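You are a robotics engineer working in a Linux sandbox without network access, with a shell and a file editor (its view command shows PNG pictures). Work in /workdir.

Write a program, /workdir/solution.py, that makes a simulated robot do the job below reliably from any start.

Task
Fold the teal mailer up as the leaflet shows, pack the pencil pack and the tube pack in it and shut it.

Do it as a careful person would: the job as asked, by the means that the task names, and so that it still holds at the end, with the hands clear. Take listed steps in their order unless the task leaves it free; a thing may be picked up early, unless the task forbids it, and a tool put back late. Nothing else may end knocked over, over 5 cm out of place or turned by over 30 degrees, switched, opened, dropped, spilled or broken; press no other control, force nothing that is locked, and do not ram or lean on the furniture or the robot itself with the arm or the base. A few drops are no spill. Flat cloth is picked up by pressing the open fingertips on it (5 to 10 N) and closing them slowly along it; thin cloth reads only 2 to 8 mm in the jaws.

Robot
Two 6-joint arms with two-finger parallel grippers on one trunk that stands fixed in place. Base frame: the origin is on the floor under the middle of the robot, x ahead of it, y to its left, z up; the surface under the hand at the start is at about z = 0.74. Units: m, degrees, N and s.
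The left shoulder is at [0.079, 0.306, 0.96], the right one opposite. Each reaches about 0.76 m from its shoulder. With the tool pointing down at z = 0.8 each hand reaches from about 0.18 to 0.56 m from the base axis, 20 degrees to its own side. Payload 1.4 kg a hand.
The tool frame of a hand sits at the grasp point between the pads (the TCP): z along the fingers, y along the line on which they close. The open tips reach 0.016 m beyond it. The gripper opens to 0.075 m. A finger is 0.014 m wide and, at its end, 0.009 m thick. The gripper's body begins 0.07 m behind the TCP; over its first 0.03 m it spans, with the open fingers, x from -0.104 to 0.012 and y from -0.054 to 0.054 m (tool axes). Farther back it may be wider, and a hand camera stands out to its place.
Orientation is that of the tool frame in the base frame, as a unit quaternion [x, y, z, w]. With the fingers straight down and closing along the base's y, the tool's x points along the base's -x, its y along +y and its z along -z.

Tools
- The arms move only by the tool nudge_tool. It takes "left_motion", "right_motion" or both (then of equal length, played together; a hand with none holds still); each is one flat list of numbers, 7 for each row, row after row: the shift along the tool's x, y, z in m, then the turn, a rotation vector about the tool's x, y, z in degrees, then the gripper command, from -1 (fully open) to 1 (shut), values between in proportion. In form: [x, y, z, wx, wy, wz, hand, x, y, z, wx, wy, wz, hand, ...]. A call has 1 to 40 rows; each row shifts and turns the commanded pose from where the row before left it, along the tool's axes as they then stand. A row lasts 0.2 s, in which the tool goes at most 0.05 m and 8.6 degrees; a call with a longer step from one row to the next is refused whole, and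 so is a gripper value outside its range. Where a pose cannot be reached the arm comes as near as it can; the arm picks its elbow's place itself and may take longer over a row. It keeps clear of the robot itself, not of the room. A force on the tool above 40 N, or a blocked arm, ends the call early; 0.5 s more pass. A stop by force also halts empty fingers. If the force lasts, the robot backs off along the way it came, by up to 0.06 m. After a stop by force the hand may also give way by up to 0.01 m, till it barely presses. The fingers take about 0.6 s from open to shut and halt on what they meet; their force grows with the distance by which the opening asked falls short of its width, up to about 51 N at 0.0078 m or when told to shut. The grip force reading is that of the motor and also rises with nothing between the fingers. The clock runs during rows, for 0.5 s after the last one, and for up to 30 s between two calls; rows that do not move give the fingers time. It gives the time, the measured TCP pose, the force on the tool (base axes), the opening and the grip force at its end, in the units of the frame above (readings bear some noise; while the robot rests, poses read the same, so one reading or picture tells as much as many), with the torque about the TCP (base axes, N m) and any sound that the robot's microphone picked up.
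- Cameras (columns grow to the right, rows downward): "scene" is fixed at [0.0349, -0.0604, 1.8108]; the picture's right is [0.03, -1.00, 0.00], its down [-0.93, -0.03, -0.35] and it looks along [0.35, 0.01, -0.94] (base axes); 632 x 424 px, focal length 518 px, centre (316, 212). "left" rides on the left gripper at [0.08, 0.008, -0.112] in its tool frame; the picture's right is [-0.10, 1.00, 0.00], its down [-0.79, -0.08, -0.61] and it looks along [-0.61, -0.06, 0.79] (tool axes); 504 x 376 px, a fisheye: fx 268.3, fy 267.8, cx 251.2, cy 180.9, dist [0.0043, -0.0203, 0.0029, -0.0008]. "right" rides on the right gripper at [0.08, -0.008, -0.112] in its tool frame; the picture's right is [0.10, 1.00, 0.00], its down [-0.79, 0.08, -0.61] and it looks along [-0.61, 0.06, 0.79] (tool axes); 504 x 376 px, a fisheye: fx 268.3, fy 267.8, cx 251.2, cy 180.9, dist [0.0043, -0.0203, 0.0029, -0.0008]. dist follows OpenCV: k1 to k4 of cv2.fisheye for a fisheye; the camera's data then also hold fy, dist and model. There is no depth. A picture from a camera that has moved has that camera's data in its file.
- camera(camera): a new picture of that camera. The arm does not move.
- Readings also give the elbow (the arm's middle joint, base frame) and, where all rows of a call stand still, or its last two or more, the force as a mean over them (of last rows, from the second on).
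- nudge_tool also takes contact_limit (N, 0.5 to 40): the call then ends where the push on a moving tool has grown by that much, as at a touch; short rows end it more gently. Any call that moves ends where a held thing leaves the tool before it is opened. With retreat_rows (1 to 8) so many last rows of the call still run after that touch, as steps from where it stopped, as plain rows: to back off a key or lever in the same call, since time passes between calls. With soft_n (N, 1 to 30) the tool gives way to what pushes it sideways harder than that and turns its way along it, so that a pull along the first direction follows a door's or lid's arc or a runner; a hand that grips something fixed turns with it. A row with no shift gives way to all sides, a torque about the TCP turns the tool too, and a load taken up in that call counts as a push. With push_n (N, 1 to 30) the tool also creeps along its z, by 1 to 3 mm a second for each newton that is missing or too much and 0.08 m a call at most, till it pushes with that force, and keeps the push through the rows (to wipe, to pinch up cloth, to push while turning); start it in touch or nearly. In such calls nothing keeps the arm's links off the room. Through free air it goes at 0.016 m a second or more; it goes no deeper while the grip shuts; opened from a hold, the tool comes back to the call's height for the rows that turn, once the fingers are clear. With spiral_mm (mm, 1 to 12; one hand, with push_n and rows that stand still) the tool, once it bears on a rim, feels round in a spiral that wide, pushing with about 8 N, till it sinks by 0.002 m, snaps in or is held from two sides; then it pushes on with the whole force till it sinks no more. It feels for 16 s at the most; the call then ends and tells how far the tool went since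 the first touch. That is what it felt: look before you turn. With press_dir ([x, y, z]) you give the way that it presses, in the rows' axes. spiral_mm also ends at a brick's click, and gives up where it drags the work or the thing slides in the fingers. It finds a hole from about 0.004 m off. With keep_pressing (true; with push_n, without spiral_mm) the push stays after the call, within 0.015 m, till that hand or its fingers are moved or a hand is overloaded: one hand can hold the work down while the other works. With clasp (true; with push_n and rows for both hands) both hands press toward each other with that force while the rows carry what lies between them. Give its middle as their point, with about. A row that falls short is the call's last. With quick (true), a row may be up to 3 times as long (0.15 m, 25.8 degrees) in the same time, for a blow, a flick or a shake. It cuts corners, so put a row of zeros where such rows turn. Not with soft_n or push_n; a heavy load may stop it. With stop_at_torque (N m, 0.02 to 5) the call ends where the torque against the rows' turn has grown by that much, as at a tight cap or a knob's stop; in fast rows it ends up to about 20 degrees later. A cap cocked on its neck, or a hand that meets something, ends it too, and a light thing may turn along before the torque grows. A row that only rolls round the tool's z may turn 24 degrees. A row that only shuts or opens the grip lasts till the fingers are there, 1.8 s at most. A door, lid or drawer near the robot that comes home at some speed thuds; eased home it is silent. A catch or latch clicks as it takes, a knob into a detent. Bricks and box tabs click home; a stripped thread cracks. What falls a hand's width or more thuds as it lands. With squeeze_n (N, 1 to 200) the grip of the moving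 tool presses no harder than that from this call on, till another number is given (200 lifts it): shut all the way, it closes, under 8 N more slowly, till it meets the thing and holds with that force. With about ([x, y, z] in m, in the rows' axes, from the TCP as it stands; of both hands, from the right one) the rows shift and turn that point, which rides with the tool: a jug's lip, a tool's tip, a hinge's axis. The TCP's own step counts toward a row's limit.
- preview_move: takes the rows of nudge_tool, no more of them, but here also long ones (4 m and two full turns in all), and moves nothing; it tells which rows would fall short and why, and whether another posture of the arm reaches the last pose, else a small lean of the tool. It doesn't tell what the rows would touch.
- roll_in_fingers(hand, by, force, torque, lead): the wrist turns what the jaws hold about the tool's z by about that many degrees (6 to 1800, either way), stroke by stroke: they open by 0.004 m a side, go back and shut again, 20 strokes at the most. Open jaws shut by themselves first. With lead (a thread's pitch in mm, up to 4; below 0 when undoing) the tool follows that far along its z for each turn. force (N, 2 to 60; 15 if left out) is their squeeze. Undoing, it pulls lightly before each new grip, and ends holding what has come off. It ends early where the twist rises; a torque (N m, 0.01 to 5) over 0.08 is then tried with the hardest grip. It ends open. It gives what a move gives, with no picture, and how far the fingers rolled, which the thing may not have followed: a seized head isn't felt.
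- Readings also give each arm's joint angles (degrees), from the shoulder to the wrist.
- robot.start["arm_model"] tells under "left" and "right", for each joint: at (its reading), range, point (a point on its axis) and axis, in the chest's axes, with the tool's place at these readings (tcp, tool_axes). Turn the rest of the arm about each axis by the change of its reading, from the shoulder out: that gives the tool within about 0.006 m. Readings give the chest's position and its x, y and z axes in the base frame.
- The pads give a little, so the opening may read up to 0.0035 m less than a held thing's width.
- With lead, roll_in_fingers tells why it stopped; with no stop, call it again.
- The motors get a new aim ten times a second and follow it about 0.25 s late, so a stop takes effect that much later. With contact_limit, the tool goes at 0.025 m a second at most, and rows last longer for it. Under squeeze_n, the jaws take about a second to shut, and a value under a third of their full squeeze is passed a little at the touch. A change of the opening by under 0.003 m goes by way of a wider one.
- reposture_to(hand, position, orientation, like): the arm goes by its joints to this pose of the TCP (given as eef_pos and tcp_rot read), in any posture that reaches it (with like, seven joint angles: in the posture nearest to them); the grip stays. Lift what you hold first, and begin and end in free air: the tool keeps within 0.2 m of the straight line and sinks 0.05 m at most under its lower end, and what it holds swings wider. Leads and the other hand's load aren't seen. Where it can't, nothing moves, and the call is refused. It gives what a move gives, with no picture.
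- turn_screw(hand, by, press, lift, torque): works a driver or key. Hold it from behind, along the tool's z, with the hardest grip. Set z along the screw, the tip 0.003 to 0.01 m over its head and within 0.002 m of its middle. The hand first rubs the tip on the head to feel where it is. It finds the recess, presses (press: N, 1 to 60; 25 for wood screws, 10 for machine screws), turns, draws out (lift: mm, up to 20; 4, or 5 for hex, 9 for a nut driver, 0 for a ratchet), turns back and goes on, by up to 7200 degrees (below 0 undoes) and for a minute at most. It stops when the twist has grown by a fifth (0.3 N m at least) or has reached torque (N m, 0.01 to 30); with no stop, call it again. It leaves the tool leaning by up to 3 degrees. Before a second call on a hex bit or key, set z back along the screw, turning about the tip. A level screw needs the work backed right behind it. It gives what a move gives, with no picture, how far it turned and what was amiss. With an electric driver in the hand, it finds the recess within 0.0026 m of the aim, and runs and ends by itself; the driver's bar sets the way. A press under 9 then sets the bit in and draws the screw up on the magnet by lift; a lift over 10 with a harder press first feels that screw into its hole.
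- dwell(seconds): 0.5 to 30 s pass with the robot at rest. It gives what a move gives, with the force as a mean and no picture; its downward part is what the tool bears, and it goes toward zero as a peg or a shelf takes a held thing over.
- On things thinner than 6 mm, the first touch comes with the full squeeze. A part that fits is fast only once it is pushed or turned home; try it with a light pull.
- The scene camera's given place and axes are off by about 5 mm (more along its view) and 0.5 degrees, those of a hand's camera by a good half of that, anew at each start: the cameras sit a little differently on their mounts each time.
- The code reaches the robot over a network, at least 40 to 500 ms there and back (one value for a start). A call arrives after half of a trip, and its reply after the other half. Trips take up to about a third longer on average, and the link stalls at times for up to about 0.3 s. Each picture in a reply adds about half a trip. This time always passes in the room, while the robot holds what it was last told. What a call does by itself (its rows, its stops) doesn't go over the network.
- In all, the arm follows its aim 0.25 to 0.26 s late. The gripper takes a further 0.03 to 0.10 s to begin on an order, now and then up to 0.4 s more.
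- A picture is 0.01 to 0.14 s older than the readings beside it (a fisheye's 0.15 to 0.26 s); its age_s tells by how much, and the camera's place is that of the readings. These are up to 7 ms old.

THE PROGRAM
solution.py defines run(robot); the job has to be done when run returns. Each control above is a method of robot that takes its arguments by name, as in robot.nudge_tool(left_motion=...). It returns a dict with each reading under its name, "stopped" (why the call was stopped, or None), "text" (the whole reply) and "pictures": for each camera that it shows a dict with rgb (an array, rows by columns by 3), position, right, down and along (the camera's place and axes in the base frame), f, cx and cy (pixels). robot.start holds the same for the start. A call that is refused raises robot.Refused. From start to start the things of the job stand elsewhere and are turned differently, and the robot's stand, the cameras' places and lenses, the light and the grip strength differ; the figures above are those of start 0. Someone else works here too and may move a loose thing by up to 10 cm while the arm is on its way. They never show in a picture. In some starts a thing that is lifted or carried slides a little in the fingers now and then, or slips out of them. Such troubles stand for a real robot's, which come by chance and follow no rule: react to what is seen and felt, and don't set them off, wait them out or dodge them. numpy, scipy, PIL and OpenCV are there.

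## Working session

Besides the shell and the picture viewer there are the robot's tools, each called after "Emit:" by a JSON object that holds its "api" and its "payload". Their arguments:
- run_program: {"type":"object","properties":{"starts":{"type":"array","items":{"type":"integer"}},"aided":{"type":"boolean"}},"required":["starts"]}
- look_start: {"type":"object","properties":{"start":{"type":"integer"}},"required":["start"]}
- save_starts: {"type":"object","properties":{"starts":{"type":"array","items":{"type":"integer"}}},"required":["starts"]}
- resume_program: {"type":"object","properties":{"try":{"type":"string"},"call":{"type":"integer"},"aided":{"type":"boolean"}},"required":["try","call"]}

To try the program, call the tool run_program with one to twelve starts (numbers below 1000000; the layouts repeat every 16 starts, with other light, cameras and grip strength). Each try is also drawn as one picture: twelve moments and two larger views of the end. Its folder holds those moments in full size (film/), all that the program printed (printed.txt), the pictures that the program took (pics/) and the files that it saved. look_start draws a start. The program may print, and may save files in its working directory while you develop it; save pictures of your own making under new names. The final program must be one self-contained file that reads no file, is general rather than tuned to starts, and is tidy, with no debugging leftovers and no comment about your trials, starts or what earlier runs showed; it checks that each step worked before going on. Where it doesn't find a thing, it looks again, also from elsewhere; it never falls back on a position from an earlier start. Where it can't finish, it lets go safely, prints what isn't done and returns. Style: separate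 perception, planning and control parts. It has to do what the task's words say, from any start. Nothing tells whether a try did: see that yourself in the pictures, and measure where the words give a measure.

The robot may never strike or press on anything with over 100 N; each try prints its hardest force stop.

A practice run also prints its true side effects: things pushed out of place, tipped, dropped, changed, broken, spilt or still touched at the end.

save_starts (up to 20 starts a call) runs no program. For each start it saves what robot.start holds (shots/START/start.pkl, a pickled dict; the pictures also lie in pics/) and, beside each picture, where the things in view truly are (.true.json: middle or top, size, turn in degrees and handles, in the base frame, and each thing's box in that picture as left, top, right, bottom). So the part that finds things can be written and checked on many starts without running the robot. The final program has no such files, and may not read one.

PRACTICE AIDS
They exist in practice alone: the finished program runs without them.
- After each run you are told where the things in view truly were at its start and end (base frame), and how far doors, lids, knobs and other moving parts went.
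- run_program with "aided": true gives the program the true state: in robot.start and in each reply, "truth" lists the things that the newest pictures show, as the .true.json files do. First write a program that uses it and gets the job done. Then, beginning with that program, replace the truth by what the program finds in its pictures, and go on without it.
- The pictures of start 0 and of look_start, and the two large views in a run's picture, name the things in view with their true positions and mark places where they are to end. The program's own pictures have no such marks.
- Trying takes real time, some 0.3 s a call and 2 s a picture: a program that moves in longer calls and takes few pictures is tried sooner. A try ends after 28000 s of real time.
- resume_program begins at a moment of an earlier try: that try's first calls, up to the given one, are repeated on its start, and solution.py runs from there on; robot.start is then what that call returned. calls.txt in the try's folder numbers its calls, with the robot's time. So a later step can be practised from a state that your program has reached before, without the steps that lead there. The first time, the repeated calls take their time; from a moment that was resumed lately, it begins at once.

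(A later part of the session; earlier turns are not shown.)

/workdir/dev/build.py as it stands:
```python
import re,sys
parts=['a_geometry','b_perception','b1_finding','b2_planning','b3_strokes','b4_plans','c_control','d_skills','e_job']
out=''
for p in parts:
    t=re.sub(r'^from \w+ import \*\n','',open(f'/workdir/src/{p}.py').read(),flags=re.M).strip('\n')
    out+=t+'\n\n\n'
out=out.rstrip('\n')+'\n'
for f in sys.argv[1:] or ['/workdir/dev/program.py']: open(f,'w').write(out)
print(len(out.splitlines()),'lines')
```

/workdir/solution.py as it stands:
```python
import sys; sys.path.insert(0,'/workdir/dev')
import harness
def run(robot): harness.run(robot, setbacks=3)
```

```bash
cd /workdir; cat src/b3_strokes.py src/c_control.py
```

```text
from b2_planning import *


def perch(hand, x=0.30, y=0.27, z=0.99, roll=25):
    """Open jaws high over the table, the camera looking ahead and inward."""
    return Way(pose([x, y * SIDE[hand], z], aim(0, 0, 180 - roll * SIDE[hand])), OPEN)


PERCHES = [(), (0.40, 0.16, 0.95, 0), (0.42, 0.40, 0.95, -10), (0.27, 0.16, 0.97, 60)]


def aim(lean_u, lean_v, roll):
    """A hand that points down, leans toward +u and +v, and has its camera at the azimuth roll."""
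    return exp_rot(np.radians([-lean_v, lean_u, 0])) @ frame(-UP, np.array([cosd(roll), sind(roll), 0]))


def at(M, p, R, side=1, opening=0, force=(0, 0, 0), point=(0, 0, TIP)):
    """The way that puts a point of the tool at p in the frame M, mirrored in u for side -1; p and opening in mm."""
    flip, handed = np.array([side, 1, 1]), np.array([1, side, 1])
    point = np.array(point) * handed
    R = flip[:, None] * R * handed
    T = pose(np.array(p) * MM * flip - R @ point, R)
    return Way(M @ T, opening * MM, M[:3, :3] @ (np.array(force) * flip), point)


def backed(way, back, up=0.0):
    """The way drawn back along the fingers and raised."""
    return Way(shifted(way.T, UP * up - way.T[:3, 2] * back), way.opening)


def ray(degrees):
    return np.array([cosd(degrees), sind(degrees)])


def tip_corners(R):
    """The corners of the shut fingertips from their middle, in mm."""
    return np.array([[x, y, 0] for x in (-7, 7) for y in (-8, 8)]) @ R.T


def rest_angle(peak):
    """Where a crease springs back to from this angle."""
    return max(0.6 * (peak - 14), 0.0)


class Handle:
    """A place on a flap's free edge and how a hand is turned to it. x runs outward from the crease, in mm."""

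    PRESS, HEEL, STANDING = 26, -45.5, 36

    def __init__(self, name, hand, sense, along, pitch=0):
        panel = PANELS[INDEX[name]]
        out = np.cross(UP, panel.axis)
        self.name, self.hand, self.sense, self.along, self.pitch = name, hand, sense, along, pitch
        self.length = ((panel.outline - panel.hinge) @ out).max() / MM
        self.frame = pose(panel.hinge + panel.axis * along * MM, np.column_stack([out, -panel.axis, UP]))
        self.root, self.lift = self.length - 77, 48 if name == "tuck" else 40

    def way(self, M, x, w, lean, offset=0, opening=0, force=(0, 0), pitched=1.0):
        """The fingertips' middle, or a point offset outward from it, at x and w; the hand leans outward."""
        R = aim(lean, 0, -90 * self.sense) @ turn(EY, self.pitch * pitched)
        return at(M @ self.frame, (x, 0, w), R, 1, opening, (force[0], 0, force[1]), (0, -self.sense * offset * MM, TIP))

    def where(self, M, T, offset):
        return apply(inverse(M @ self.frame) @ T, [0, -self.sense * offset * MM, TIP])[::2] / MM

    def held(self, M, angle, depth, opening=0, up=0, press=0):
        x, w = (self.length - depth) * ray(angle)
        return self.way(M, x, w + 1.5 + up, 90 - angle, 0, opening, (0, -press))

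    def pinching(self, M, x, w, lift=0.0, press=0, heel=HEEL, opening=75):
        """The inner finger's heel on the flap's root; the hand tips inward about it by this share of the lift."""
        return self.way(M, x, w, 3.5 - lift * (self.lift + 3.5), heel, opening, (0, -press), lift ** 2)

    def pinch_ways(self, M):
        """The extremes of a pinch: one finger presses beside the crease while the other lifts the edge."""
        return [self.pinching(M, self.root, 60)] + [self.pinching(M, self.root, 0, lift, self.PRESS) for lift in (1, 0, 0.5, 0.75)]

    def entry(self, M, angle, depth, standing):
        """The ways by which the jaws close on a standing flap from above, or on a low one from beyond its edge."""
        x, w = self.length * ray(angle)
        if standing:
            w = min(self.length - depth, w - 13)
            x = (x + w * cosd(angle) / sind(angle)) / 2
            return {"near": [self.way(M, x, w + 50, 2, 0, 40)], "astride": [self.way(M, x, w, 2, 0, 40)],
                    "close": [self.way(M, x, w, 2, 0, opening) for opening in (20, 10, 0, 0, 0)] + [self.held(M, 88, depth)]}
        x, w = x + 8.3 - 0.62 * depth, max(w - 6.9 - 0.79 * depth, 5)
        return {"near": [self.way(M, x + 30, w + up, 38, 26, 36) for up in (50, 10)],
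                "astride": [self.way(M, x + out, w, 38, 26, 36) for out in (25, 0)],
                "close": [self.way(M, x, w + 1, 38, 12, 8)] + [self.way(M, x - 2, w + 7, 38, 8) for _ in range(3)] + [self.held(M, 62, depth)]}


def back_wall_ways(M, handle):
    """With the tuck clamped: pull back wall and lid up taut; then, clamped on the lid, fold the wall over and back."""
    def chain(wall, lid, tuck, beyond, opening=0, pull=0):
        x, w = 58 * ray(wall) + 99.5 * ray(lid) + beyond * ray(tuck)
        return handle.way(M, x, w + 1.5, 90 - tuck, 0, opening, pull * ray(lid))

    def deep(wall, push, opening=0, beyond=-24):
        lid = 44 + (wall - 42) * 0.22
        return chain(wall, lid, lid, beyond, opening, -push)

    return {"pull": [chain(t, t, max(57, t), 33, pull=4) for t in (5, 15, 30, 45, 60, 70, 80)],
            "lower": [chain(t, t, max(48, t), 33, pull=2) for t in (65, 52, 42)],
            "open": [chain(42, 44, 46, 33, 40)], "slide": [deep(42, 0, 40)], "clamp": [deep(42, 0)],
            "fold": [deep(*key) for key in ((55, 0), (70, 0), (85, 0), (100, 0), (115, 2), (130, 4), (142, 5), (150, 8))],
            "crease": [deep(*key) for key in ((158, 12), (165, 16), (170, 22))],
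            "stand": [deep(*key) for key in ((160, 10), (145, 4), (130, 0), (115, 0), (100, 0), (92, 0))],
            "free": [deep(92, 0, 70)], "leave": [deep(92, 0, 70, 70)]}


def floor_hold(M, side, up=0, press=0):
    return at(M, (20, -20, 3 + up), aim(0, -28, 0), side, 0, (0, 0, -press), (0, FINGER, TIP))


def front_hold(M, side, u, w, lean, opening=0, wall=90, press=0):
    return at(M, (u, -51.5 - 50 * cosd(wall), w), aim(lean, 0, 0), side, opening, (0, 0, -press))


# Fingertip u, v, w; the hand's leans and roll; the ear's angle where it is being pushed.
EAR_KEYS = {
    "back": [(160, 104, 60, 55, 0, -86, None), (140, 104, 27, 60, 4, -84, None), (103, 102, 24, 61, 4, -82, None),
             (105, 72, 24, 60, 2, -86, -20), (116, 49, 23, 55, 0, -90, 20), (109, 30, 22, 50, -14, -100, 60),
             (89, 19, 21, 44, -24, -114, 100), (70, 23, 21, 44, -28, -124, 135), (59, 31, 21, 42, -28, -136, 162)],
    "front": [(126, -85, 70, 35, -16, -134, None), (117, -78, 20, 35, -14, -134, None),
              (119, -50, 20, 35, -14, -136, 20), (109, -29, 20, 35, -12, -144, 60),
              (89, -19, 20, 33, -5, -152, 100), (69, -23, 19, 35, 3, -154, 135), (58, -32, 19, 35, 10, -154, 162)]}


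def ear_ways(M, side, wall):
    """A shut fingertip gets behind an ear, sweeps it in well past square, and leaves."""
    keys, sense = EAR_KEYS[wall], 1 if wall == "back" else -1

    def way(key, push=True):
        force, a = np.zeros(3), key[6]
        if push and a is not None:
            along, across = np.array([cosd(a), -sense * sind(a), 0]), np.array([sind(a), sense * cosd(a), 0])
            force = (0.4 * max(a, 0) + 12) / 27 * (0.45 * along - across)
        return at(M, key[:3], aim(*key[3:6]), side, 0, force)

    behind = sum(key[6] is None for key in keys)
    leave = [keys[-2], keys[-3], (112, sense * 24, 24, *keys[-4][3:]), (125, sense * 10, 76, *keys[-4][3:])]
    return {"above": [way(keys[0])], "behind": [way(key) for key in keys[1:behind]],
            "hook": [way(key) for key in keys[behind:-4]], "sweep": [way(key) for key in keys[-4:]],
            "leave": [way(key, False) for key in leave]}


def ear_grip(M, side, wall, opening, up=0, press=0):
    """Jaws astride the back ear, with the back wall at this angle."""
    R = turn(EX, wall - 90)
    return at(M, R @ [0, -24, 40] + [85, 51.5, 1.5 + up], R @ aim(0, -25, -90), side, opening, (0, -press / 2, -press))


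# The three creases of a side flap; the fingertip's distance along the inner wall; lean; opening; push.
SIDE_KEYS = [(26, 14, 6, 38, 42, 0, 0.6), (45, 20, 9, 38, 40, 0, 0.8), (72, 25, 10, 37, 38, 20, 1), (90, 42, 15, 35, 35, 42, 1.5),
             (90, 72, 20, 32, 32, 50, 2), (90, 85, 37, 34, 18, 45, 2.5), (90, 88, 57, 38, 2, 36, 2.5), (90, 86, 71, 41, -8, 33, 2),
             (90, 80, 100, 42, -8, 15.5, 0), (90, 85, 95, 42, 0, 9.7, 0)]


def side_way(M, side, key, curl=0):
    """The inner finger on the inner wall, which may be curled up already; the other finger keeps outside the outer wall."""
    outer, top, inner, along, lean, opening, push = key
    inner = max(inner, min(curl, 45))
    normal = np.insert(ray(outer + top + inner - 90), 1, 0)
    u, w = [88, 1.5] + 58.3 * ray(outer) + 6.7 * ray(outer + top) + along * ray(outer + top + inner)
    R = turn(EY, lean) @ aim(0, -12, -90)
    corner = min((np.array([0, opening / 2 + y, 0]) for y in (0, 8)), key=lambda c: R @ c @ normal)
    return at(M, [u, -10, w] + 1.5 * normal - R @ corner, R, side, opening, -push * normal)


def side_tip(M, side, u, w):
    return at(M, (u, -10, w), turn(EY, 42) @ aim(0, -12, -90), side)


def tilted(M, side, degrees):
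    """The mailer raised on this side, about the other end of its floor."""
    edge, R = np.array([-side * HALF_LENGTH, 0, 0]), turn(EY, -side * degrees)
    return M @ pose(edge - R @ edge, R)


def wall_hold(M, side, opening, up=0, press=0):
    """Jaws astride a finished side wall."""
    return Way(shifted(side_way(M, side, SIDE_KEYS[-1]).T, UP * up * MM), opening * MM, -UP * press)


def ridge_way(M, side, w, press=0):
    return at(M, (81, 0, w), aim(15, -12, 0), side, 0, (0, 0, -press))


def lid_frame(back, lid):
    """From the lid's crease: u, along the lid, and toward its inner face."""
    return pose(np.array([0, *([51.5, 1.5] + 58 * ray(back))]) * MM, turn(EX, back + lid))


def raise_lid_ways(M, lid):
    """Open jaws slide over the lid's right edge, stand it up and clamp it."""
    def way(frame_, p, attitude, opening, rear=True, press=0):
        point = (0, -opening / 2 * MM * rear, TIP)
        return at(M, apply(frame_, np.array(p) * MM) / MM, aim(*attitude), 1, opening, (0, 0, -press), point)

    leaning, upright = lid_frame(89, lid - 89), lid_frame(89, 1)
    return {"astride": [way(leaning, (42, 72, -7), (60, 5, -42), 75, False)],
            "raise": [way(leaning, (52, 70, -12), (57, 4, -34), 70), way(lid_frame(89, -25), (52, 60, -5), (51, 2, -18), 60),
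                      way(upright, (50, 55, -2), (45, 0, 0), 40)],
            "clamp": [way(upright, (50, 55, 0), (45, 0, 0), 0)], "hold": [way(upright, (50, 55, 0), (45, 0, 0), 0, press=7)]}


class Wing:
    """How a hand rolls one of the lid's wings flat against the lid, and then holds the lid there."""

    def __init__(self, side, lean, roll, along, clamp):
        self.side, self.lean, self.roll, self.along, self.clamp = side, lean, roll, along, clamp
        self.name, self.hand = "wing" + TAG[side], HAND_AT[side]

    def on_lid(self, M, p, lid=0, opening=0, force=(0, 0, 0)):
        L = lid_frame(90, lid)
        return at(M, apply(L, np.array(p) * MM) / MM, turn(EX, lid) @ aim(self.lean, 0, self.roll), self.side, opening, L[:3, :3] @ force)

    def key(self, M, angle, radius=35, push=1, behind=13):
        """One finger on the wing's outer face; the other keeps behind the lid."""
        u, inward = 77 + radius * cosd(angle) + 1.5 * sind(angle), radius * sind(angle) - 1.5 * cosd(angle)
        pad = inward - 8 * np.clip((105 - angle) / 30, 0, 1)
        rear = min(pad, -behind)
        force = push * (angle > 0) * 1.7 * (0.4 * angle + 12) / radius * np.array([-sind(angle), 0, cosd(angle)])
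        return self.on_lid(M, (u + 7 * cosd(self.lean), self.along - 7 * sind(self.lean), (pad + rear) / 2), 0, pad - rear, force)

    def ways(self, M):
        return {"above": [backed(self.key(M, -20), 0.015, 0.04)], "behind": [self.key(M, -20)],
                "turn": [self.key(M, *key) for key in ((5, 34), (25, 36), (45, 39), (65, 39))],
                "roll": [self.key(M, angle) for angle in (85, 105, 125)],
                "clamp": [self.key(M, 140, 30, behind=10), self.on_lid(M, self.clamp)],
                "hold": [self.on_lid(M, self.clamp, force=(0, -2.5, 0))],
                "leave": [self.on_lid(M, self.clamp)] + [self.key(M, angle, push=0) for angle in (140, 120, 95, 75)]
                + [Way(shifted(self.key(M, 75).T, M[:3, :3] @ [self.side * 0.05, 0, 0.04]))]}


LEFT_WING, RIGHT_WING = Wing(-1, 62, 180, 62, (60, 60, 1.5)), Wing(1, 45, 0, 58, (52, 53, 1.5))


def tuck_way(M, lid, tuck, lean, radius=38, push=1, off=0):
    """A shut fingertip on the tuck's outer face; the lid's angle counts from upright."""
    R, normal = aim(42, lean, 0), np.array([0, *ray(lid + tuck)])
    p = np.array([0, *([51.5, 59.5] + 99.5 * ray(90 + lid) + radius * ray(90 + lid + tuck))])
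    force = -normal * push * (tuck > 0) * 2.7 * (0.4 * tuck + 12) / radius
    return at(M, p + normal * (1.5 + off - (tip_corners(R) @ normal).min()), R, 1, 0, force)


# The tuck flap's angle and the hand's lean; then, call by call, the lid's angle and the tuck flap's.
TUCK_KEYS = [(5, 4), (25, 4), (45, 3), (65, 0), (85, -3), (100, -6), (114, -8)]
STEER_KEYS = [[(lid, 114) for lid in range(5, 31, 5)], [(lid, 114) for lid in range(35, 56, 5)], [(60, 114), (64, 113)], [(68, 111), (71, 109)]]


def steer_ways(M, lid, tuck):
    """Both hands lower the lid: the left one turns it, the right one keeps the tuck bent in."""
    finger = tuck_way(M, lid, tuck, max(-8 - lid / 4, -22), 38 - lid / 8)
    clamp = LEFT_WING.on_lid(M, LEFT_WING.clamp, lid, force=(0, 0, (0.4 * lid + 12) / 20))
    clamp.force += -finger.force - 2 * UP
    return clamp, finger


def lid_top(M, v, w, press=0):
    return at(M, (0, v, w), aim(30, -10, 0), 1, 0, (0, 0, -press))
from b4_plans import *
# ======================================================================================
# Control
# ======================================================================================


def need(condition, otherwise):
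    if not condition:
        raise Setback(otherwise)


class Arm:
    """What one arm was told and what it read, and how both differ from where the tool truly is."""

    def __init__(self, hand, belief, reply):
        self.hand, self.belief, self.kinematics = hand, belief, KINEMATICS[hand]
        self.local, self.drift = np.zeros(6), np.zeros(6)
        self.take(reply)
        self.restart(self.width)

    def take(self, reply):
        self.read = pose(reply[self.hand + "_eef_pos"], Rotation.from_quat(reply[self.hand + "_tcp_rot"]).as_matrix())
        q = self.kinematics.solve(self.read)
        self.q = np.radians(np.delete(reply[self.hand + "_joint angles"], 2)) if q is None else q
        self.width = reply[self.hand + "_gripper_width"]
        self.force = np.array(reply[self.hand + "_force"])

    def restart(self, opening):
        self.told, self.way = self.read, Way(self.pose, opening)

    @property
    def offsets(self):
        return self.belief.x[Belief.JOINTS[self.hand]]

    @property
    def pose(self):
        return nudged(self.kinematics.forward(self.q + self.offsets), self.local)

    def joints_for(self, T):
        q = self.kinematics.solve(nudged(T, -self.local))
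        need(q is not None and (Kinematics.LOW < q - self.offsets).all() and (q - self.offsets < Kinematics.HIGH).all(),
             f"the {self.hand} hand cannot reach {np.round(T[:3, 3], 3)}")
        return q - self.offsets

    def rows(self, ways, shift, degrees, hold):
        """Commanded poses and grips along the ways, led on for the joints' friction and give."""
        path, last = [], self.way
        for way in ways:
            way.opening = last.opening if way.opening is None else way.opening
            count = max(steps(last.T, way.T, shift, degrees), int(np.linalg.norm(way.force - last.force) / 5) + 1)
            path += [last.toward(way, (i + 1) / count) for i in range(count)]
            last = way
        joints = [self.joints_for(way.T) for way in [self.way] + path]
        rows, told = [], self.told
        for way, before, q in zip(path, joints, joints[1:]):
            self.drift = np.clip(self.drift + (q - before) / np.radians(0.1), -1, 1)
            give = self.kinematics.jacobian(q).T @ way.wrench() / STIFFNESS
            target = self.kinematics.forward(q + SAG + STICTION * self.drift + give)
            count = steps(told, target, 0.049, 8.5)
            grip = float(np.clip(1 - 2 * way.opening / OPEN, -1, 1))
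            rows += [(between(told, target, (i + 1) / count), grip) for i in range(count)]
            told = target
        self.way = last
        return rows + rows[-1:] * hold


class Rig:
    """The robot's two arms and three cameras, with what is known about the mailer and the room."""

    def __init__(self, robot):
        self.robot, self.belief, self.room = robot, Belief(), Room()
        self.random, self.clicks = np.random.default_rng(0), 0
        self.arms = {hand: Arm(hand, self.belief, robot.start) for hand in HANDS}
        self.mounts = {hand: find_mount(Picture(robot.start["pictures"][hand]), hand) for hand in HANDS}

    @property
    def M(self):
        return self.belief.place()

    def move(self, hand, ways, shift=0.04, degrees=8, hold=0, **options):
        self.move_together({hand: ways}, shift, degrees, hold, **options)

    def move_together(self, ways, shift=0.04, degrees=8, hold=0, **options):
        """Move hands along their ways in steps no longer than shift and degrees, then hold for some rows."""
        rows = {hand: self.arms[hand].rows(way if isinstance(way, list) else [way], shift, degrees, hold)
                for hand, way in ways.items()}
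        length = max(map(len, rows.values()))
        for first in range(0, length, 40):
            motions, told = {}, {hand: self.arms[hand].told for hand in rows}
            for hand, path in rows.items():
                numbers = motions[hand + "_motion"] = []
                for T, grip in (path + path[-1:] * (length - len(path)))[first:first + 40]:
                    step, told[hand] = inverse(told[hand]) @ T, T
                    numbers += [round(float(n), 6) for n in (*step[:3, 3], *np.degrees(log_rot(step[:3, :3])), grip)]
            try:
                reply = self.robot.nudge_tool(**motions, **options)
            except self.robot.Refused as refusal:
                raise Setback(str(refusal)) from refusal
            for hand in rows:
                self.arms[hand].told = told[hand]
            self._take(reply)

    def _take(self, reply):
        trouble = reply["stopped"]
        self.clicks += "click" in str(reply.get("heard"))
        for hand, arm in self.arms.items():
            arm.take(reply)
            short = [reply[key] for key in reply if key.startswith(hand) and "out of reach" in key]
            if reply["stopped"] or short:
                arm.restart(arm.way.opening)
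                trouble = trouble or f"the {hand} hand fell short: {short[0]}"
        need(not trouble, trouble)

    def route(self, hand, goal, but=None):
        arm = self.arms[hand]
        goal.opening = arm.way.opening if goal.opening is None else goal.opening
        return route(hand, arm.way, goal, np.vstack([self.belief.points(), self.room.points(but)]), self.arms[OTHER[hand]].pose)

    def go(self, hand, goal, but=None, **options):
        """Move a hand through free air, unless it is there already."""
        way = self.arms[hand].way
        if steps(way.T, goal.T, 0.012, 3) > 1 or way.opening != goal.opening:
            self.move(hand, self.route(hand, goal, but), **options)

    def view(self, camera):
        picture = Picture(self.robot.camera(camera=camera)["pictures"][camera])
        arms = {hand: (arm.q, arm.width) for hand, arm in self.arms.items()}
        return View(picture, arms, *((camera, self.mounts[camera]) if camera in HANDS else ()))

    def sighting(self, view):
        return Sighting(self.belief, view, self.room)

    def learn(self, view):
        """Update the belief from a view, if it shows the mailer; the arms' ways keep meaning the poses they are in."""
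        fit = track(self.belief, view, self.room, self.random)
        if fit.sound:
            before = {hand: arm.pose for hand, arm in self.arms.items()}
            self.belief.x, self.belief.P = fit.x, fit.P
            if view.hand:
                self.arms[view.hand].local = fit.x[Belief.LOCAL].copy()
            for hand, arm in self.arms.items():
                arm.way.T = arm.pose @ inverse(before[hand]) @ arm.way.T
        return fit.sound

    def look(self, camera):
        self.belief.disturb(2 * MM, 1)
        return self.learn(self.view(camera))

    def expect(self, spread, angles):
        for name, degrees in angles.items():
            self.belief.expect_angle(name, degrees, spread)

    def approach(self, hand, ways_at, but=None, **options):
        """Go to the ways that belong to the mailer's place and look from there; follow if it lies elsewhere."""
        for _ in range(3):
            first, *further = ways_at(self.M)
            self.move(hand, self.route(hand, first, but) + further, **options)
            need(self.look(hand), f"the {hand} hand's camera does not find the mailer")
            if steps(self.arms[hand].way.T, ways_at(self.M)[-1].T, 0.018, 9) == 1:
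                return self.M
        raise Setback("the mailer does not keep still")

    def let_go(self, hand, opening=0.03, back=0.08, up=0.0):
        """Take the force off, open the jaws and draw back along the fingers."""
        arm = self.arms[hand]
        here = Way(arm.pose, arm.way.opening)
        options = [backed(Way(here.T, opening), back * t, up * t + 0.04 * rise) for t in (1, 0.6, 0.3) for rise in (0, 1)]
        away = next((way for way in options if comfort(hand, way) > 3), Way(here.T, opening))
        self.move(hand, [here] + [Way(here.T, opening) for _ in range(3)] + [away], shift=0.02, squeeze_n=200)

    def retire(self, *hands, spot=()):
        """Bring free hands to their perches."""
        goals = {hand: perch(hand, *spot) for hand in hands or HANDS}
        ways = {hand: self.route(hand, goal) for hand, goal in goals.items() if steps(self.arms[hand].way.T, goal.T, 0.03, 8) > 1}
        if ways:
            self.move_together(ways, squeeze_n=200)
```

```bash
cd /workdir; cat src/b4_plans.py src/e_job.py
```

```text
from b3_strokes import *

HOME = np.eye(4)
DEPTH = 18


class Stations:
    """Where the mailer lies for each part of the work; for side 1 the right hand folds the long walls."""

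    def __init__(self, room, side):
        def ahead(wish, clearance):
            return min(max(wish, room.edge + 0.08), room.foot - clearance)

        self.side = side
        self.front = table_pose(ahead(0.36, 0.225), -0.10 * side, -90 - 85 * side)
        self.back = table_pose(ahead(0.38, 0.225), -0.03 * side, -90 - 90 * side)
        self.sides = table_pose(ahead(0.40, 0.22), 0, -90)
        self.lid = table_pose(ahead(0.395, 0.22), 0.025, -100)


def apart(A, B):
    """The distance and the turn between two poses on the table."""
    return np.linalg.norm(A[:2, 3] - B[:2, 3]), abs(wrap(yaw_of(A) - yaw_of(B)))


def slide(M, goal, shape, room):
    """Poses along the table from M to the goal that keep a mailer of this shape off the leaflet."""
    distance, degrees = apart(M, goal)
    count, poses = max(int(distance / 0.03), int(degrees / 10)) + 1, []
    for t in np.arange(1, count + 1) / count:
        S = table_pose(*(M[:2, 3] * (1 - t) + goal[:2, 3] * t), yaw_of(M) + t * wrap(yaw_of(goal) - yaw_of(M)))
        beyond = (shape @ S[0, :3] - 0.8 * shape[:, 2]).max() + S[0, 3] - room.foot + 0.012
        poses.append(shifted(S, -EX * max(beyond, 0)))
    return poses


class Hop:
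    """One carry of the mailer by a flap, which is first pinched up if it lies flat."""

    def __init__(self, pinch, handle, standing, angle, path, margin):
        self.pinch, self.handle, self.standing, self.angle, self.path, self.margin = pinch, handle, standing, angle, path, margin


class Porter:
    """Plans how the mailer is carried to a goal by its flaps, in one hop or by way of a second hold."""

    PLACES = {"front": (-60, -30, 30, 60), "tuck": (-35, 0, 35), "inner+": (-30, 0, 30), "inner-": (-30, 0, 30)}
    COST = {"front": 0.0, "tuck": 0.4, "inner+": 0.5, "inner-": 0.5}

    def __init__(self, belief, room):
        self.room, self.ways = room, {}
        self.angles = {name: belief.angle(name) for name in self.PLACES} if belief.angle("back") < 20 else {"front": belief.angle("front")}
        self.places = self.PLACES if len(self.angles) > 1 else {"front": (-30, 30)}
        self.shape = apply(inverse(belief.place()), belief.points())
        self.handles = {name: [Handle(name, hand, sense, along, pitch) for hand in HANDS for sense in (1, -1)
                               for along in self.places[name] for pitch in (-20, 0, 20)] for name in self.angles}

    def margin(self, handle, M, make, *settings):
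        key = (handle, make.__name__, settings)
        if key not in self.ways:
            ways = make(HOME, *settings)
            self.ways[key] = sum(ways.values(), []) if isinstance(ways, dict) else ways if isinstance(ways, list) else [ways]
        return least_comfort(handle.hand, self.ways[key], M)

    def pinch(self, name, M):
        """The best handle for pinching a flap up with both fingers over the table, and its margin."""
        def margin(handle):
            tips = apply(M @ handle.frame, np.array([[handle.root, 0, 0], [handle.length + 14, 0, 0]]) * MM)[:, 0]
            support = min(tips.min() - self.room.edge, self.room.foot - 0.02 - tips.max()) / MM
            least = support if support < 0 else min(support, self.margin(handle, M, handle.pinch_ways))
            return min(least, 10 + least / 100) if handle.pitch else least

        return max(((margin(handle), handle) for handle in self.handles[name]), key=lambda option: option[0])

    def holds(self, name, angle, M):
        """The ways to get hold of a flap at M, as hops that go nowhere yet."""
        margin, pinch = self.pinch(name, M) if angle < 14 else (90, None)
        if margin <= 0:
            return []
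        standing, angle = angle >= Handle.STANDING, round(angle) if angle >= 14 else 25
        hops = [Hop(pinch, handle, standing, held, [], min(margin, self.margin(handle, M, handle.entry, angle, DEPTH, standing)))
                for handle in self.handles[name] for held in ((88,) if standing or name == "front" else (62, 88))]
        return [hop for hop in hops if hop.margin > 0]

    def along(self, hop, path):
        margin = hop.margin
        for M in path[::-2]:
            margin = min(margin, self.margin(hop.handle, M, hop.handle.held, hop.angle, DEPTH))
            if margin < 0:
                break
        return Hop(hop.pinch, hop.handle, hop.standing, hop.angle, path, margin)

    def cost(self, hop, onward=90):
        margin = min(hop.margin, onward)
        strain = 0.3 * (hop.handle.name != "front" and hop.angle > 62) + abs(hop.handle.pitch) / 200
        return self.COST[hop.handle.name] + strain + 8 / min(margin - 1, 25) if margin > 2 else np.inf

    def stopovers(self, M, goal):
        turn_by = wrap(yaw_of(goal) - yaw_of(M))
        for yaw in yaw_of(M) + np.sign(turn_by) * np.arange(0, abs(turn_by) + 1, 15):
            for x in (0.35, 0.39, 0.43, 0.47):
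                for y in (-0.15, -0.075, 0, 0.075, 0.15):
                    path = slide(M, table_pose(x, y, yaw), self.shape, self.room)
                    points = apply(path[-1], self.shape)[:, 0]
                    if points.mean() > self.room.edge + 0.05 and points.min() > 0.12:
                        yield path

    def plan(self, M, goals):
        """The cheapest first hop, and the goal that it leads to."""
        holds = [hop for name, angle in self.angles.items() for hop in self.holds(name, angle, M)]
        options = []
        for goal in goals:
            path = slide(M, goal, self.shape, self.room)
            hops = [self.along(hop, path) for hop in holds]
            options += [(self.cost(hop) + (hop.handle.name != "front"), hop, goal) for hop in hops if hop.handle.name == "front"]
        if min((option[0] for option in options), default=np.inf) > 1.3:
            for goal in goals:
                for path in self.stopovers(M, goal):
                    hops = [hop for hop in (self.along(hop, path) for hop in holds) if hop.margin > 2]
                    rest = slide(path[-1], goal, self.shape, self.room)
                    for by_front in {hop.handle.name == "front" for hop in hops}:
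                        second = self.holds("front", 45 if by_front else self.angles["front"], path[-1])
                        onward = max((self.along(hop, rest).margin for hop in second), default=0)
                        further = 0 if onward > 2 else 3 + apart(path[-1], goal)[1] / 30
                        options += [(1 + further + len(path) / 100 + self.cost(hop, 90 if further else onward), hop, goal)
                                    for hop in hops if (hop.handle.name == "front") == by_front]
        for cost, hop, goal in sorted(options, key=lambda option: option[0]):
            if cost < np.inf and self.clear(hop, M):
                return hop, goal
        raise Setback("no hand can carry the mailer from where it lies")

    def clear(self, hop, M):
        leaflet = self.room.leaflet_points()
        ways = hop.handle.entry(M, 45 if hop.standing else 25, DEPTH, hop.standing)["near"]
        ways += [hop.handle.held(S, hop.angle, DEPTH) for S in hop.path] + (hop.pinch.pinch_ways(M) if hop.pinch else [])
        return all(thing_gap(way.T, way.opening, leaflet) > 0.01 for way in ways)


def working_area(M, path, stations, room):
    """Points on the table that the mailer and the fingers will pass over."""
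    flat = mailer_points(HOME, np.zeros(len(PANELS) - 1))[::3]
    cross = np.vstack([flat[abs(flat[:, 1]) < 0.06], cuboid((-245, 245), (-30, 0, 30), (0,))])
    poses = [M] + path + slide(path[-1], stations.front, flat, room) + slide(stations.front, stations.back, flat, room)
    areas = [apply(S, flat) for S in poses] + [apply(stations.back, cuboid((-40, 0, 40), (300,), (0,)))]
    return np.vstack(areas + [apply(S, cross) for S in slide(stations.back, stations.sides, cross, room)])[:, :2]


def distance_to(area, pack, P):
    return cKDTree(area).query(pack.points(P)[:, :2])[0].min()


def parking_places(pack, P, area, room):
    """Places on the pack's side of the table, clear of the area and handy for its hand, the best first."""
    side = np.sign(P[1, 3]) or 1
    taken = np.vstack([area, room.points(but=pack)[:, :2]])
    places = [table_pose(x, y * side, yaw) for x in np.arange(max(room.edge + 0.08, 0.34), 0.56, 0.04)
              for y in (0.26, 0.31, 0.36, 0.41, 0.46) for yaw in (0, 45, 90, 135)]
    tree = cKDTree(taken)

    def merit(Q):
        gap = tree.query(pack.points(Q)[:, :2])[0].min()
        return 8 * min(gap, 0.06) - np.hypot(Q[0, 3] - 0.42, abs(Q[1, 3]) - 0.33)

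    return sorted(places, key=merit, reverse=True)[:12]


def in_mailer(P):
    return abs(P[0, 3]) < 0.07 and abs(P[1, 3]) < 0.045


def berthed(pack, P):
    """Whether a pack, given in the mailer's frame, leaves room for the wings and the tuck flap."""
    u, v, _ = pack.points(P).T / MM
    return -64 < u.min() and u.max() < 70 and -27 < v.min() and v.max() < 45


class Transfer:
    """A hand's pose in a pack's frame before and after the jaws shut, and its pose where it sets the pack down."""

    def __init__(self, hand, pick, grip, place, margin):
        self.hand, self.pick, self.grip, self.place, self.margin = hand, pick, grip, place, margin


def plan_transfer(pack, P, places, points, opening, awkward=False):
    """The best way to move a pack to one of the places; awkward grips, askew or off its middle, only if allowed."""
    def margin(hand, T, width):
        least = min(comfort(hand, Way(T)), comfort(hand, Way(shifted(T, UP * 0.07))), 25)
        return least if least < 3 else min(least, 2 * thing_gap(T, width, points) / MM)

    options = []
    for hand, roll, pitch, skew, along in itertools.product(
            HANDS, (0, 180), (-25, -10, 0, 10, 25), (0, -15, 15, -30, 30)[:1 + 4 * awkward], (0, -0.25, 0.25)[:1 + 2 * awkward]):
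        R = aim(0, 0, roll) @ turn(EY, pitch)
        grip = pose([along * pack.size[0], 0, 0.006 + 0.007 * sind(abs(pitch))] - R[:, 2] * TIP, R)
        pick = pose(R=turn(UP, skew)) @ grip
        first = margin(hand, P @ pick, opening)
        strain = abs(pitch) / 10 + abs(skew) / 3 + 16 * abs(along)
        for rank, half_turn in itertools.product(range(len(places) if first > 3 else 0), (0, 180)):
            place = places[rank] @ pose(R=turn(UP, half_turn)) @ grip
            if KINEMATICS[hand].margin(place) > 3:
                options.append((first - strain - rank / 2, Transfer(hand, pick, grip, place, first)))
    best, best_score = None, -np.inf
    for bound, transfer in sorted(options, key=lambda option: -option[0]):
        if bound < best_score:
            break
        second = margin(transfer.hand, transfer.place, pack.size[1] + 0.008)
        score = bound - max(transfer.margin - second, 0)
        if second > 3 and score > best_score:
            best, best_score = transfer, score
    return best
from d_skills import *
# ======================================================================================
# The job
# ======================================================================================


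class Job:
    """The steps in their order. Each one looks at how things stand, so it can be begun again after a setback."""

    ATTEMPTS = 8

    def __init__(self, robot):
        self.rig = rig = Rig(robot)
        self.flaps, self.sides, self.packs, self.lid = Flaps(rig), Sides(rig), Packs(rig), Lid(rig)
        self.stations, self.holding, self.doubled, self.latched = None, False, set(), set()
        self.done = 0

    def steps(self):
        return [("find the things", self.find_things),
                ("stand the front wall", self.front_wall),
                ("stand the back wall", self.back_wall),
                ("fold the first side wall", lambda: self.side_wall(-self.stations.side)),
                ("fold the second side wall", lambda: self.side_wall(self.stations.side)),
                ("click the side walls home", self.latch),
                *((f"put the {pack.name} in", lambda pack=pack: self.put_in(pack)) for pack in PACKS),
                ("shut the lid", self.shut)]

    def run(self):
        steps_ = self.steps()
        while self.done < len(steps_) and self.attempt(*steps_[self.done]):
            self.done += 1
        self.withdraw()
        if self.done < len(steps_):
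            print("Not done: " + "; ".join(name for name, _ in steps_[self.done:]))

    def attempt(self, name, step):
        for attempt in range(self.ATTEMPTS):
            try:
                if attempt:
                    self.withdraw()
                    self.rig.belief.disturb(0.02, 8)
                    self.survey()
                step()
                return True
            except Setback as setback:
                print(f"Setback while trying to {name}: {setback}")
        return False

    def withdraw(self):
        """Let go of everything and bring both hands to their perches, as far as they can get there."""
        rig, self.holding = self.rig, False
        for hand, arm in rig.arms.items():
            arm.way = Way(arm.pose, arm.way.opening)
            if arm.pose[2, 3] < TABLE + 0.21:
                with contextlib.suppress(Setback):
                    rig.let_go(hand, min(arm.width + 0.024, OPEN), 0.07, 0.02)
        for hand in HANDS * 2:
            with contextlib.suppress(Setback):
                rig.retire(hand)

    def survey(self):
        """Look at the mailer with the hands out of the way."""
        for spot in PERCHES:
            self.rig.retire(spot=spot)
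            if any([self.rig.look(hand) for hand in HANDS]):
                return
        raise Setback("the mailer is not to be seen")

    def find_things(self):
        rig, belief = self.rig, self.rig.belief
        for spot in PERCHES:
            rig.retire(spot=spot)
            views = [rig.view(camera) for camera in ("scene", *HANDS)]
            found = sorted(((*locate_mailer(rig.sighting(view)), view) for view in views), key=lambda option: -option[1])
            if found[0][1] > 0.35:
                break
        belief.expect_place(found[0][0], 0.02, 5)
        rig.room.chart([rig.sighting(found[0][2])])
        views = [view for _, _, view in found if rig.learn(view)]
        need(views, "the mailer is not to be seen")
        rig.room.leaflet = np.zeros((0, 2))
        rig.room.chart([rig.sighting(view) for view in views])
        for pack in PACKS:
            self.find(pack, views)

    def find(self, pack, views=()):
        """Where a pack lies on the table, looking from one place after another till it is seen clearly."""
        rig = self.rig

        def more_views():
            yield from views
            for spot in PERCHES[bool(views):]:
                rig.retire(spot=spot)
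                yield from (rig.view(camera) for camera in ("scene", *HANDS))

        if pack not in rig.room.packs:
            best, quality = None, 0.5
            for view in more_views():
                best, quality = max((best, quality), find_pack(rig.sighting(view), pack, rig.room), key=lambda option: option[1])
                if quality > 0.8:
                    break
            need(best is not None, f"the {pack.name} is not to be seen")
            rig.room.packs[pack] = best
        return rig.room.packs[pack]

    def park(self, pack, area):
        rig = self.rig

        def plan(P):
            places, points = parking_places(pack, P, area, rig.room), np.vstack([rig.belief.points(), rig.room.points(pack)])
            return plan_transfer(pack, P, places, points, 0.07) or plan_transfer(pack, P, places, points, 0.07, True)

        self.packs.set_aside(pack, self.find(pack), plan)

    def clear_the_way(self, hop):
        """Set aside the packs that the mailer would run into."""
        area = working_area(self.rig.M, hop.path, self.stations, self.rig.room)
        for pack in PACKS:
            if distance_to(area, pack, self.find(pack)) < 0.02:
                self.park(pack, area)

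    def bring(self, station, shift=0.035, degrees=9):
        """Carry the mailer to a station, with its front wall up far enough to be taken from above."""
        rig = self.rig
        for _ in range(6):
            if self.stations and rig.belief.angle("front") >= Handle.STANDING:
                distance, angle = apart(rig.M, getattr(self.stations, station))
                if distance < shift and angle < degrees:
                    return
            choices = [self.stations] if self.stations else [Stations(rig.room, side) for side in (1, -1)]
            goals = [getattr(stations, station) for stations in choices]
            hop, goal = Porter(rig.belief, rig.room).plan(rig.M, goals)
            self.stations = next(stations for stations, option in zip(choices, goals) if option is goal)
            if station == "front":
                self.clear_the_way(hop)
            rig.retire(OTHER[(hop.pinch or hop.handle).hand])
            self.flaps.hop(hop)
        raise Setback("the mailer does not get to its working place")

    def front_wall(self):
        if self.rig.belief.angle("front") < 64:
            self.bring("front")
            self.rig.retire(HAND_AT[-self.stations.side])
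            self.flaps.crease_front(self.stations)
            need(self.rig.look(HAND_AT[-self.stations.side]) or self.rig.look("scene"), "the mailer is not to be seen")
        need(self.rig.belief.angle("front") >= 64, "the front wall does not stay up")

    def back_wall(self):
        if self.rig.belief.angle("back") < 74:
            self.bring("back")
            self.flaps.crease_back(self.stations.side)
            self.survey()
        need(self.rig.belief.angle("back") >= 74, "the back wall does not stay up")

    def side_wall(self, side):
        rig, sides, first = self.rig, self.sides, -side not in self.doubled
        if not self.holding:
            self.bring("sides", 0.025, 6)
            rig.retire(HAND_AT[side])
            sides.hold_front(-side, 58, 9, 25, 10) if first else sides.hold_wall(-side)
        clicks = rig.clicks
        if rig.belief.angle("outer" + TAG[side]) < 25:
            for wall in ("front", "back"):
                sides.turn_ear(side, wall)
            if first:
                sides.stand_back_wall(side)
        sides.roll_wall(side)
        self.doubled.add(side)
        if rig.clicks > clicks:
            self.latched.add(side)
        if first:
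            sides.stay_on_wall(side)
        self.holding = first
        for hand in (HAND_AT[-side],) if first else HANDS:
            rig.let_go(hand)

    def latch(self):
        for side in (1, -1):
            self.rig.retire(HAND_AT[-side])
            for _ in range(2):
                if self.sides.press_ridge(side) or side in self.latched:
                    self.latched.add(side)
                    break

    def put_in(self, pack):
        """Bring a pack to its berth, and again if it lies in the way of the lid's flaps."""
        rig, room = self.rig, self.rig.room
        for attempt in range(4):
            if pack not in room.packed and in_mailer(inverse(rig.M) @ self.find(pack)):
                P = inverse(rig.M) @ room.packs.pop(pack)
                room.packed[pack] = shifted(P, UP * (pack.berth[2] - P[2, 3]))
            inside = pack in room.packed
            if inside and (berthed(pack, room.packed[pack]) or attempt > 1):
                return
            P, opening = (rig.M @ room.packed[pack], pack.size[1] + 0.016) if inside else (room.packs[pack], 0.07)

            def plan(P):
                return plan_transfer(pack, P, [rig.M @ pose(pack.berth)], np.vstack([rig.belief.points(), room.leaflet_points()]), opening)

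            if plan(P):
                room.packed.pop(pack, None)
                self.packs.stow(pack, P, plan, opening)
            elif inside:
                return
            else:
                self.park(pack, rig.belief.points()[:, :2])
        need(pack in room.packed, f"the {pack.name} cannot be brought into the mailer")

    def shut(self):
        rig, lid = self.rig, self.lid
        if rig.belief.angle("lid") < 83:
            rig.retire("right")
            self.sides.hold_front(-1, 38, 22, 20, 8)
            hold = inverse(rig.M) @ rig.arms["left"].way.T
            rig.move("left", [Way(rig.M @ hold), Way(self.stations.lid @ hold)], 0.012, 4)
            rig.move("left", Way(self.stations.lid @ hold, force=-8 * UP))
            rig.belief.expect_place(self.stations.lid, 4 * MM, 2)
            lid.stand()
            rig.let_go("left")
            lid.turn_wing(LEFT_WING)
            rig.let_go("right", 0.024, 0.11)
            lid.turn_wing(RIGHT_WING)
            lid.leave_wing(RIGHT_WING)
            lid.lower()
            self.survey()
        need(rig.belief.angle("lid") >= 83, "the lid does not stay shut")


def run(robot):
    Job(robot).run()
```

```bash
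cd /workdir; cat dev/harness.py dev/mk.sh dev/show.sh; ls runs | tail -12; nproc; free -g
```

```text
"""dev harness: logs truth against belief, saves views and states"""
import os
for v in ('OMP_NUM_THREADS','OPENBLAS_NUM_THREADS'): os.environ[v]='1'
import sys,pickle,copyreg,time,traceback,inspect,os
sys.path.insert(0,'/workdir/dev')
import program as pg
from program import *
from PIL import Image
cv2.setNumThreads(1)
NAMES={'front wall':'front','back wall':'back','lid':'lid','tuck flap':'tuck'}
for a,t in (('right','+'),('left','-')):
    NAMES.update({f'{a} front ear':'front ear'+t,f'{a} back ear':'back ear'+t,f'{a} lid wing':'wing'+t,f'{a} outer wall':'outer'+t,f'{a} wall top':'top'+t,f'{a} inner wall':'inner'+t})
SHORT=lambda k:k.replace('front ear','fe').replace('back ear','be').replace('outer','out').replace('inner','in')
def get_pack(n): return next(p for p in PACKS if p.name==n)
copyreg.pickle(Pack,lambda p:(get_pack,(p.name,)))
f0=lambda v:'['+' '.join('%.0f'%x for x in v)+']'
def overlay(s,x,o=None,match=None,scale=1.25,text=''):
    if o is None: o,_=s.outline(x); match=np.ones(len(o.pixels))
    im=s.picture.rgb.copy(); edge=cv2.Canny(s.clear.astype(np.uint8)*255,50,100)>0; im[edge]=(90,90,255)
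    im=cv2.resize(im,None,fx=scale,fy=scale,interpolation=cv2.INTER_CUBIC)
    for p,m,c in zip(o.pixels,match,o.crease):
        cv2.circle(im,tuple(int(round(a)) for a in (p+.5)*scale-.5),1,((255,255,0) if not c else (255,255,255)) if m>.4 else (255,0,0),-1)
    cv2.putText(im,text,(4,14),0,.5,(255,255,0)); return im
def sheet(ims,cols,out):
    h=max(i.shape[0] for i in ims); w=max(i.shape[1] for i in ims); S=np.zeros((h*((len(ims)+cols-1)//cols),w*cols,3),np.uint8)
    for k,i in enumerate(ims): S[k//cols*h:k//cols*h+i.shape[0],k%cols*w:k%cols*w+i.shape[1]]=i
    Image.fromarray(S).save(out)
class Stop(BaseException): pass
SKIP={'need','move_together','call','_take','go','view','look','learn','attempt','run','<lambda>','<listcomp>','<genexpr>','hooked'}
def where():
    f=sys._getframe(1); out=[]
    while f:
        if f.f_code.co_filename.endswith(('program.py','solution.py')) and f.f_code.co_name not in SKIP and f.f_code.co_qualname!='Rig.move': out.append((f.f_code.co_name,f.f_lineno-f.f_code.co_firstlineno))
        f=f.f_back
    return '<'.join('%s:%d'%o if k==0 else o[0] for k,o in enumerate(out[:2]))
class Spy:
    def __init__(s,r):
        s.r=r; s.start=r.start; s.n=0; s.ang={}; s.shown={}; s.M=None; s.tilt=0; s.things={}; s.last=r.start; s.Refused=r.Refused; s.rig=None
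        s.file=open('log.txt','w',buffering=1); s.note(r.start); s.pics={}; s.pending=None; s.wall={}
    def say(s,*a): print(*a,file=s.file)
    def note(s,res):
        s.fresh=set()
        for t in res.get('truth',[]):
            n=t['name'].replace('teal mailer ',''); s.things[n]=t
            if n in NAMES: s.ang[NAMES[n]]=t['now']; s.fresh.add(NAMES[n])
            if n=='teal mailer': s.M=table_pose(*t['centre'][:2],t['yaw']); s.tilt=t['tilt']
        if 'left_eef_pos' in res: s.last=res
    def packs(s):
        out=''
        for p in PACKS:
            t=s.things.get(p.name)
            if t and s.M is not None:
                c=np.array(t['centre']); l=apply(inverse(s.M),c)
                out+=' %s%s'%(p.name[:3],f0([*l*1e3,wrap(t['yaw']-yaw_of(s.M),180),t.get('tilt',0)])+'in' if np.hypot(*l[:2])<.09 else f0([*c*1e3,t['yaw'],t.get('tilt',0)]))
        return out
    def state(s,full=False):
        if s.M is None: return ''
        ang=' '.join('%s=%.0f%s'%(SHORT(k),v,'' if k in s.fresh else '*') for k,v in sorted(s.ang.items()) if (abs(v)>1.5 if full else abs(v-s.shown.get(k,0))>1.5))
        s.shown.update({k:v for k,v in s.ang.items() if abs(v-s.shown.get(k,0))>1.5})
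        pk=s.packs(); new=full or pk!=s.shown.get('pk'); s.shown['pk']=pk
        return f0([*s.M[:2,3]*1e3,yaw_of(s.M)])+('' if not s.tilt else 'tilt%d'%s.tilt)+' '+ang+(pk if new else '')
    def __getattr__(s,k):
        def call(**kw):
            w0=time.time()
            try: res=getattr(s.r,k)(**kw)
            except s.r.Refused as e: s.n+=1; s.say(s.n,where(),'REFUSED',e); raise
            s.n+=1; s.note(res); s.wall[k]=s.wall.get(k,0)+time.time()-w0
            extra={a:b for a,b in res.items() if b and not a.startswith(('left_','right_','chest','left joints','right joints')) and a not in('taken','time','text','pictures','truth')}
            if k=='camera': s.pics[kw['camera']]=(s.n,res['pictures'][kw['camera']])
            else: s.pending=(s.n,where(),[h for h in HANDS if h+'_motion' in kw],extra)
            return {a:b for a,b in res.items() if a!='truth'}
        return call
def hook(cls,name):
    def deco(fn):
        orig=getattr(cls,name)
        def hooked(*a,**k): return fn(orig,*a,**k)
        setattr(cls,name,hooked)
    return deco
def install(cfg,spy):
    @hook(Rig,'_take')
    def _(orig,rig,reply):
        want={h:a.way for h,a in rig.arms.items()}
        try: return orig(rig,reply)
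        finally:
            n,w,hands,extra=spy.pending; M=rig.M; out=[]
            for h,a in rig.arms.items():
                if h in hands or np.linalg.norm(want[h].force)>3:
                    p=want[h].point; now=apply(inverse(M)@a.pose,p); wish=apply(inverse(M)@want[h].T,p)
                    out.append('|%s%s e%s r%s F%s w%.1f'%(h[0].upper(),f0(now*1e3),f0((now-wish)*1e3),f0(np.degrees(M[:3,:3].T@log_rot(a.pose[:3,:3]@want[h].T[:3,:3].T))),f0(M[:3,:3].T@a.force),a.width*1e3))
            spy.say(n,w,'t%.0f/%.0f'%(reply['time'],time.time()-cfg['t0']),spy.state(),*out,extra or '')
    @hook(Rig,'view')
    def _(orig,rig,camera):
        v=orig(rig,camera); v.n,data=spy.pics[camera]; v.camera=camera
        os.makedirs('views',exist_ok=True)
        pickle.dump(dict(data=data,arms=v.arms,hand=v.hand,mount=v.mount,belief=rig.belief,room=rig.room,ang=dict(spy.ang),fresh=spy.fresh,M=spy.M,tilt=spy.tilt,things=dict(spy.things),where=where()),open('views/%03d.pkl'%v.n,'wb'))
        return v
    orig_track=pg.track
    def track(belief,view,*a):
        t0=time.process_time(); fit=orig_track(belief,view,*a); dt=time.process_time()-t0
        b=copy.deepcopy(belief); b.x,b.P=fit.x,fit.P; err=''
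        if spy.M is not None:
            D=inverse(spy.M)@b.place()
            err='dM'+f0([*D[:2,3]*1e3,yaw_of(D)])+' '+' '.join('%s %.0f/%.0f'%(SHORT(k),b.angle(k),v) for k,v in sorted(spy.ang.items()) if abs(b.angle(k)-v)>4 and (k in spy.fresh))
        spy.say('  ',view.n,'LOOK',view.camera,where(),'good' if fit.good else 'sound' if fit.sound else 'BAD','n%.0f s%.2f a%.2f'%(fit.support,fit.share,fit.agreement),'loc'+f0(fit.x[40:43]*1e3),err,fit.amiss or '','%.1fs'%dt)
        Image.fromarray(overlay(fit.sighting,fit.x,fit.outline,fit.match,1.25 if view.hand else 1,'%d %s'%(view.n,where()))).save('views/%03d.jpg'%view.n,quality=88)
        return fit
    pg.track=track
    orig_find=pg.find_pack
    def find_pack(sighting,pack,*a,**k):
        t0=time.process_time(); P,q=orig_find(sighting,pack,*a,**k); t=spy.things.get(pack.name)
        spy.say('  ',spy.n,'PACK',pack.name,sighting.hand,where(),'q%.2f'%q,f0([*P[:3,3]*1e3,yaw_of(P)]),'err'+f0([*(P[:2,3]-t['centre'][:2])*1e3,wrap(yaw_of(P)-t['yaw'],180)]) if t else '','%.1fs'%(time.process_time()-t0))
        return P,q
    pg.find_pack=find_pack
    @hook(Room,'chart')
    def _(orig,room,s): orig(room,s); spy.say('   ROOM edge %.3f foot %.3f'%(room.edge,room.foot),room.leaflet[:2,1].round(2))
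    @hook(Porter,'plan')
    def _(orig,porter,M,goals):
        t0=time.process_time(); hop,goal=orig(porter,M,goals); d=lambda h:h and (h.name,h.hand,h.sense,h.along,h.pitch)
        spy.say('   HOP pinch',d(hop.pinch),'hold',d(hop.handle),hop.standing,hop.angle,'to',f0([*hop.path[-1][:2,3]*1e3,yaw_of(hop.path[-1])]),'goal',f0([*goal[:2,3]*1e3,yaw_of(goal)]),'margin %.0f'%hop.margin,'%.1fs'%(time.process_time()-t0))
        return hop,goal
    @hook(Setback,'__init__')
    def _(orig,e,*a):
        orig(e,*a); e.where=where()
    @hook(Job,'attempt')
    def _(orig,job,name,step):
        save(job,spy,'step%d.pkl'%job.done); line='STEP %d %s call %d t%.0f wall %.0f'%(job.done,name,spy.n,spy.last['time'],time.time()-cfg['t0'])
        spy.say(line,spy.state(True)); cfg['trail'].append('%d@%d'%(job.done,spy.n))
        if job.done>=cfg.get('until',99): raise Stop()
        def watched():
            try: return step()
            except Setback as e:
                spy.say('SETBACK',e.where,e); print('call',spy.n,e.where,spy.state(True)); cfg['setbacks']=cfg.get('setbacks',0)-1
                if cfg['setbacks']<0: print('SETBACK',e); raise Stop()
                raise
        return orig(job,name,watched)
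    for cls,names in ((Flaps,'pinch clamp hop crease_front crease_back'),(Sides,'hold_front hold_wall turn_ear stand_back_wall roll_wall press_ridge'),(Lid,'stand turn_wing lower press_down')):
        for name in names.split():
            def wrapper(orig,obj,*a,name=name,**k):
                save(cfg['job'],spy,'s%03d_%s.pkl'%(spy.n,name),a); return orig(obj,*a,**k)
            if hasattr(cls,name): hook(cls,name)(wrapper)
def save(job,spy,name,args=()):
    robot,job.rig.robot=job.rig.robot,None
    pickle.dump(dict(job=job,n=spy.n,ang=spy.ang,M=spy.M,things=spy.things,args=args),open(name,'wb')); job.rig.robot=robot
def run(robot,**cfg):
    spy=Spy(robot); spy.say(time.ctime()); cfg['t0']=time.time(); cfg['trail']=[]; install(cfg,spy)
    try:
        if cfg.get('resume'):
            d=pickle.load(open('/workdir/runs/'+cfg['resume'],'rb')); job=d['job']; job.rig.robot=spy; spy.n=d['n']
            spy.ang={**d['ang'],**spy.ang}; spy.things={**d['things'],**spy.things}; spy.M=d['M'] if spy.M is None else spy.M
            if 'left_eef_pos' in robot.start:
                for a in job.rig.arms.values(): a.take(robot.start)
            else: spy.last=dict(time=0)
        else: job=Job(spy)
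        cfg['job']=job; job.spy_args=d.get('args') if cfg.get('resume') else None
        cfg.get('main',Job.run)(job)
    except Stop: pass
    except Exception:
        tb=traceback.format_exc(); spy.say(tb); print(tb[-900:])
    spy.say('END',spy.state(True)); print('END',' '.join(cfg['trail']),'n',spy.n,'t%.0f wall%.0f'%(spy.last['time'],time.time()-cfg['t0']),spy.state(True))
    spy.say('wall',{k:round(v) for k,v in spy.wall.items()},'cpu %.0f'%time.process_time())
#!/bin/bash
# usage: mk.sh "until=2, setbacks=0"
cd /workdir; python dev/build.py
cat > solution.py <<E2
import sys; sys.path.insert(0,'/workdir/dev')
import harness
def run(robot): harness.run(robot, $1)
E2
cd dev; python -c "import harness"
#!/bin/bash
# show.sh RUN FROM TO
cut -c1-230 /workdir/runs/$1/log.txt | sed -n "/^ *${2:-1} /,/^ *${3:-9999} /p" | sed 's/ r\[-\?[01] -\?[01] -\?[01]\]//g; s/ e\[-\?[012] -\?[012] -\?[012]\]//g; s/ F\[-\?[012] -\?[012] -\?[012]\]//g; s/<[a-z_]* t/ t/; s/ loc\[-\?[012] -\?[012] -\?[012]\]//'
066_start11
067_start11
068_start11
069_start11
071_start11
071_start3
072_start11
072_start3
073_start3
074_start0
074_start14
074_start7
2
               total        used        free      shared  buff/cache   available
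Mem:               3           0           3           0           0           3
Swap:              0           0           0
```

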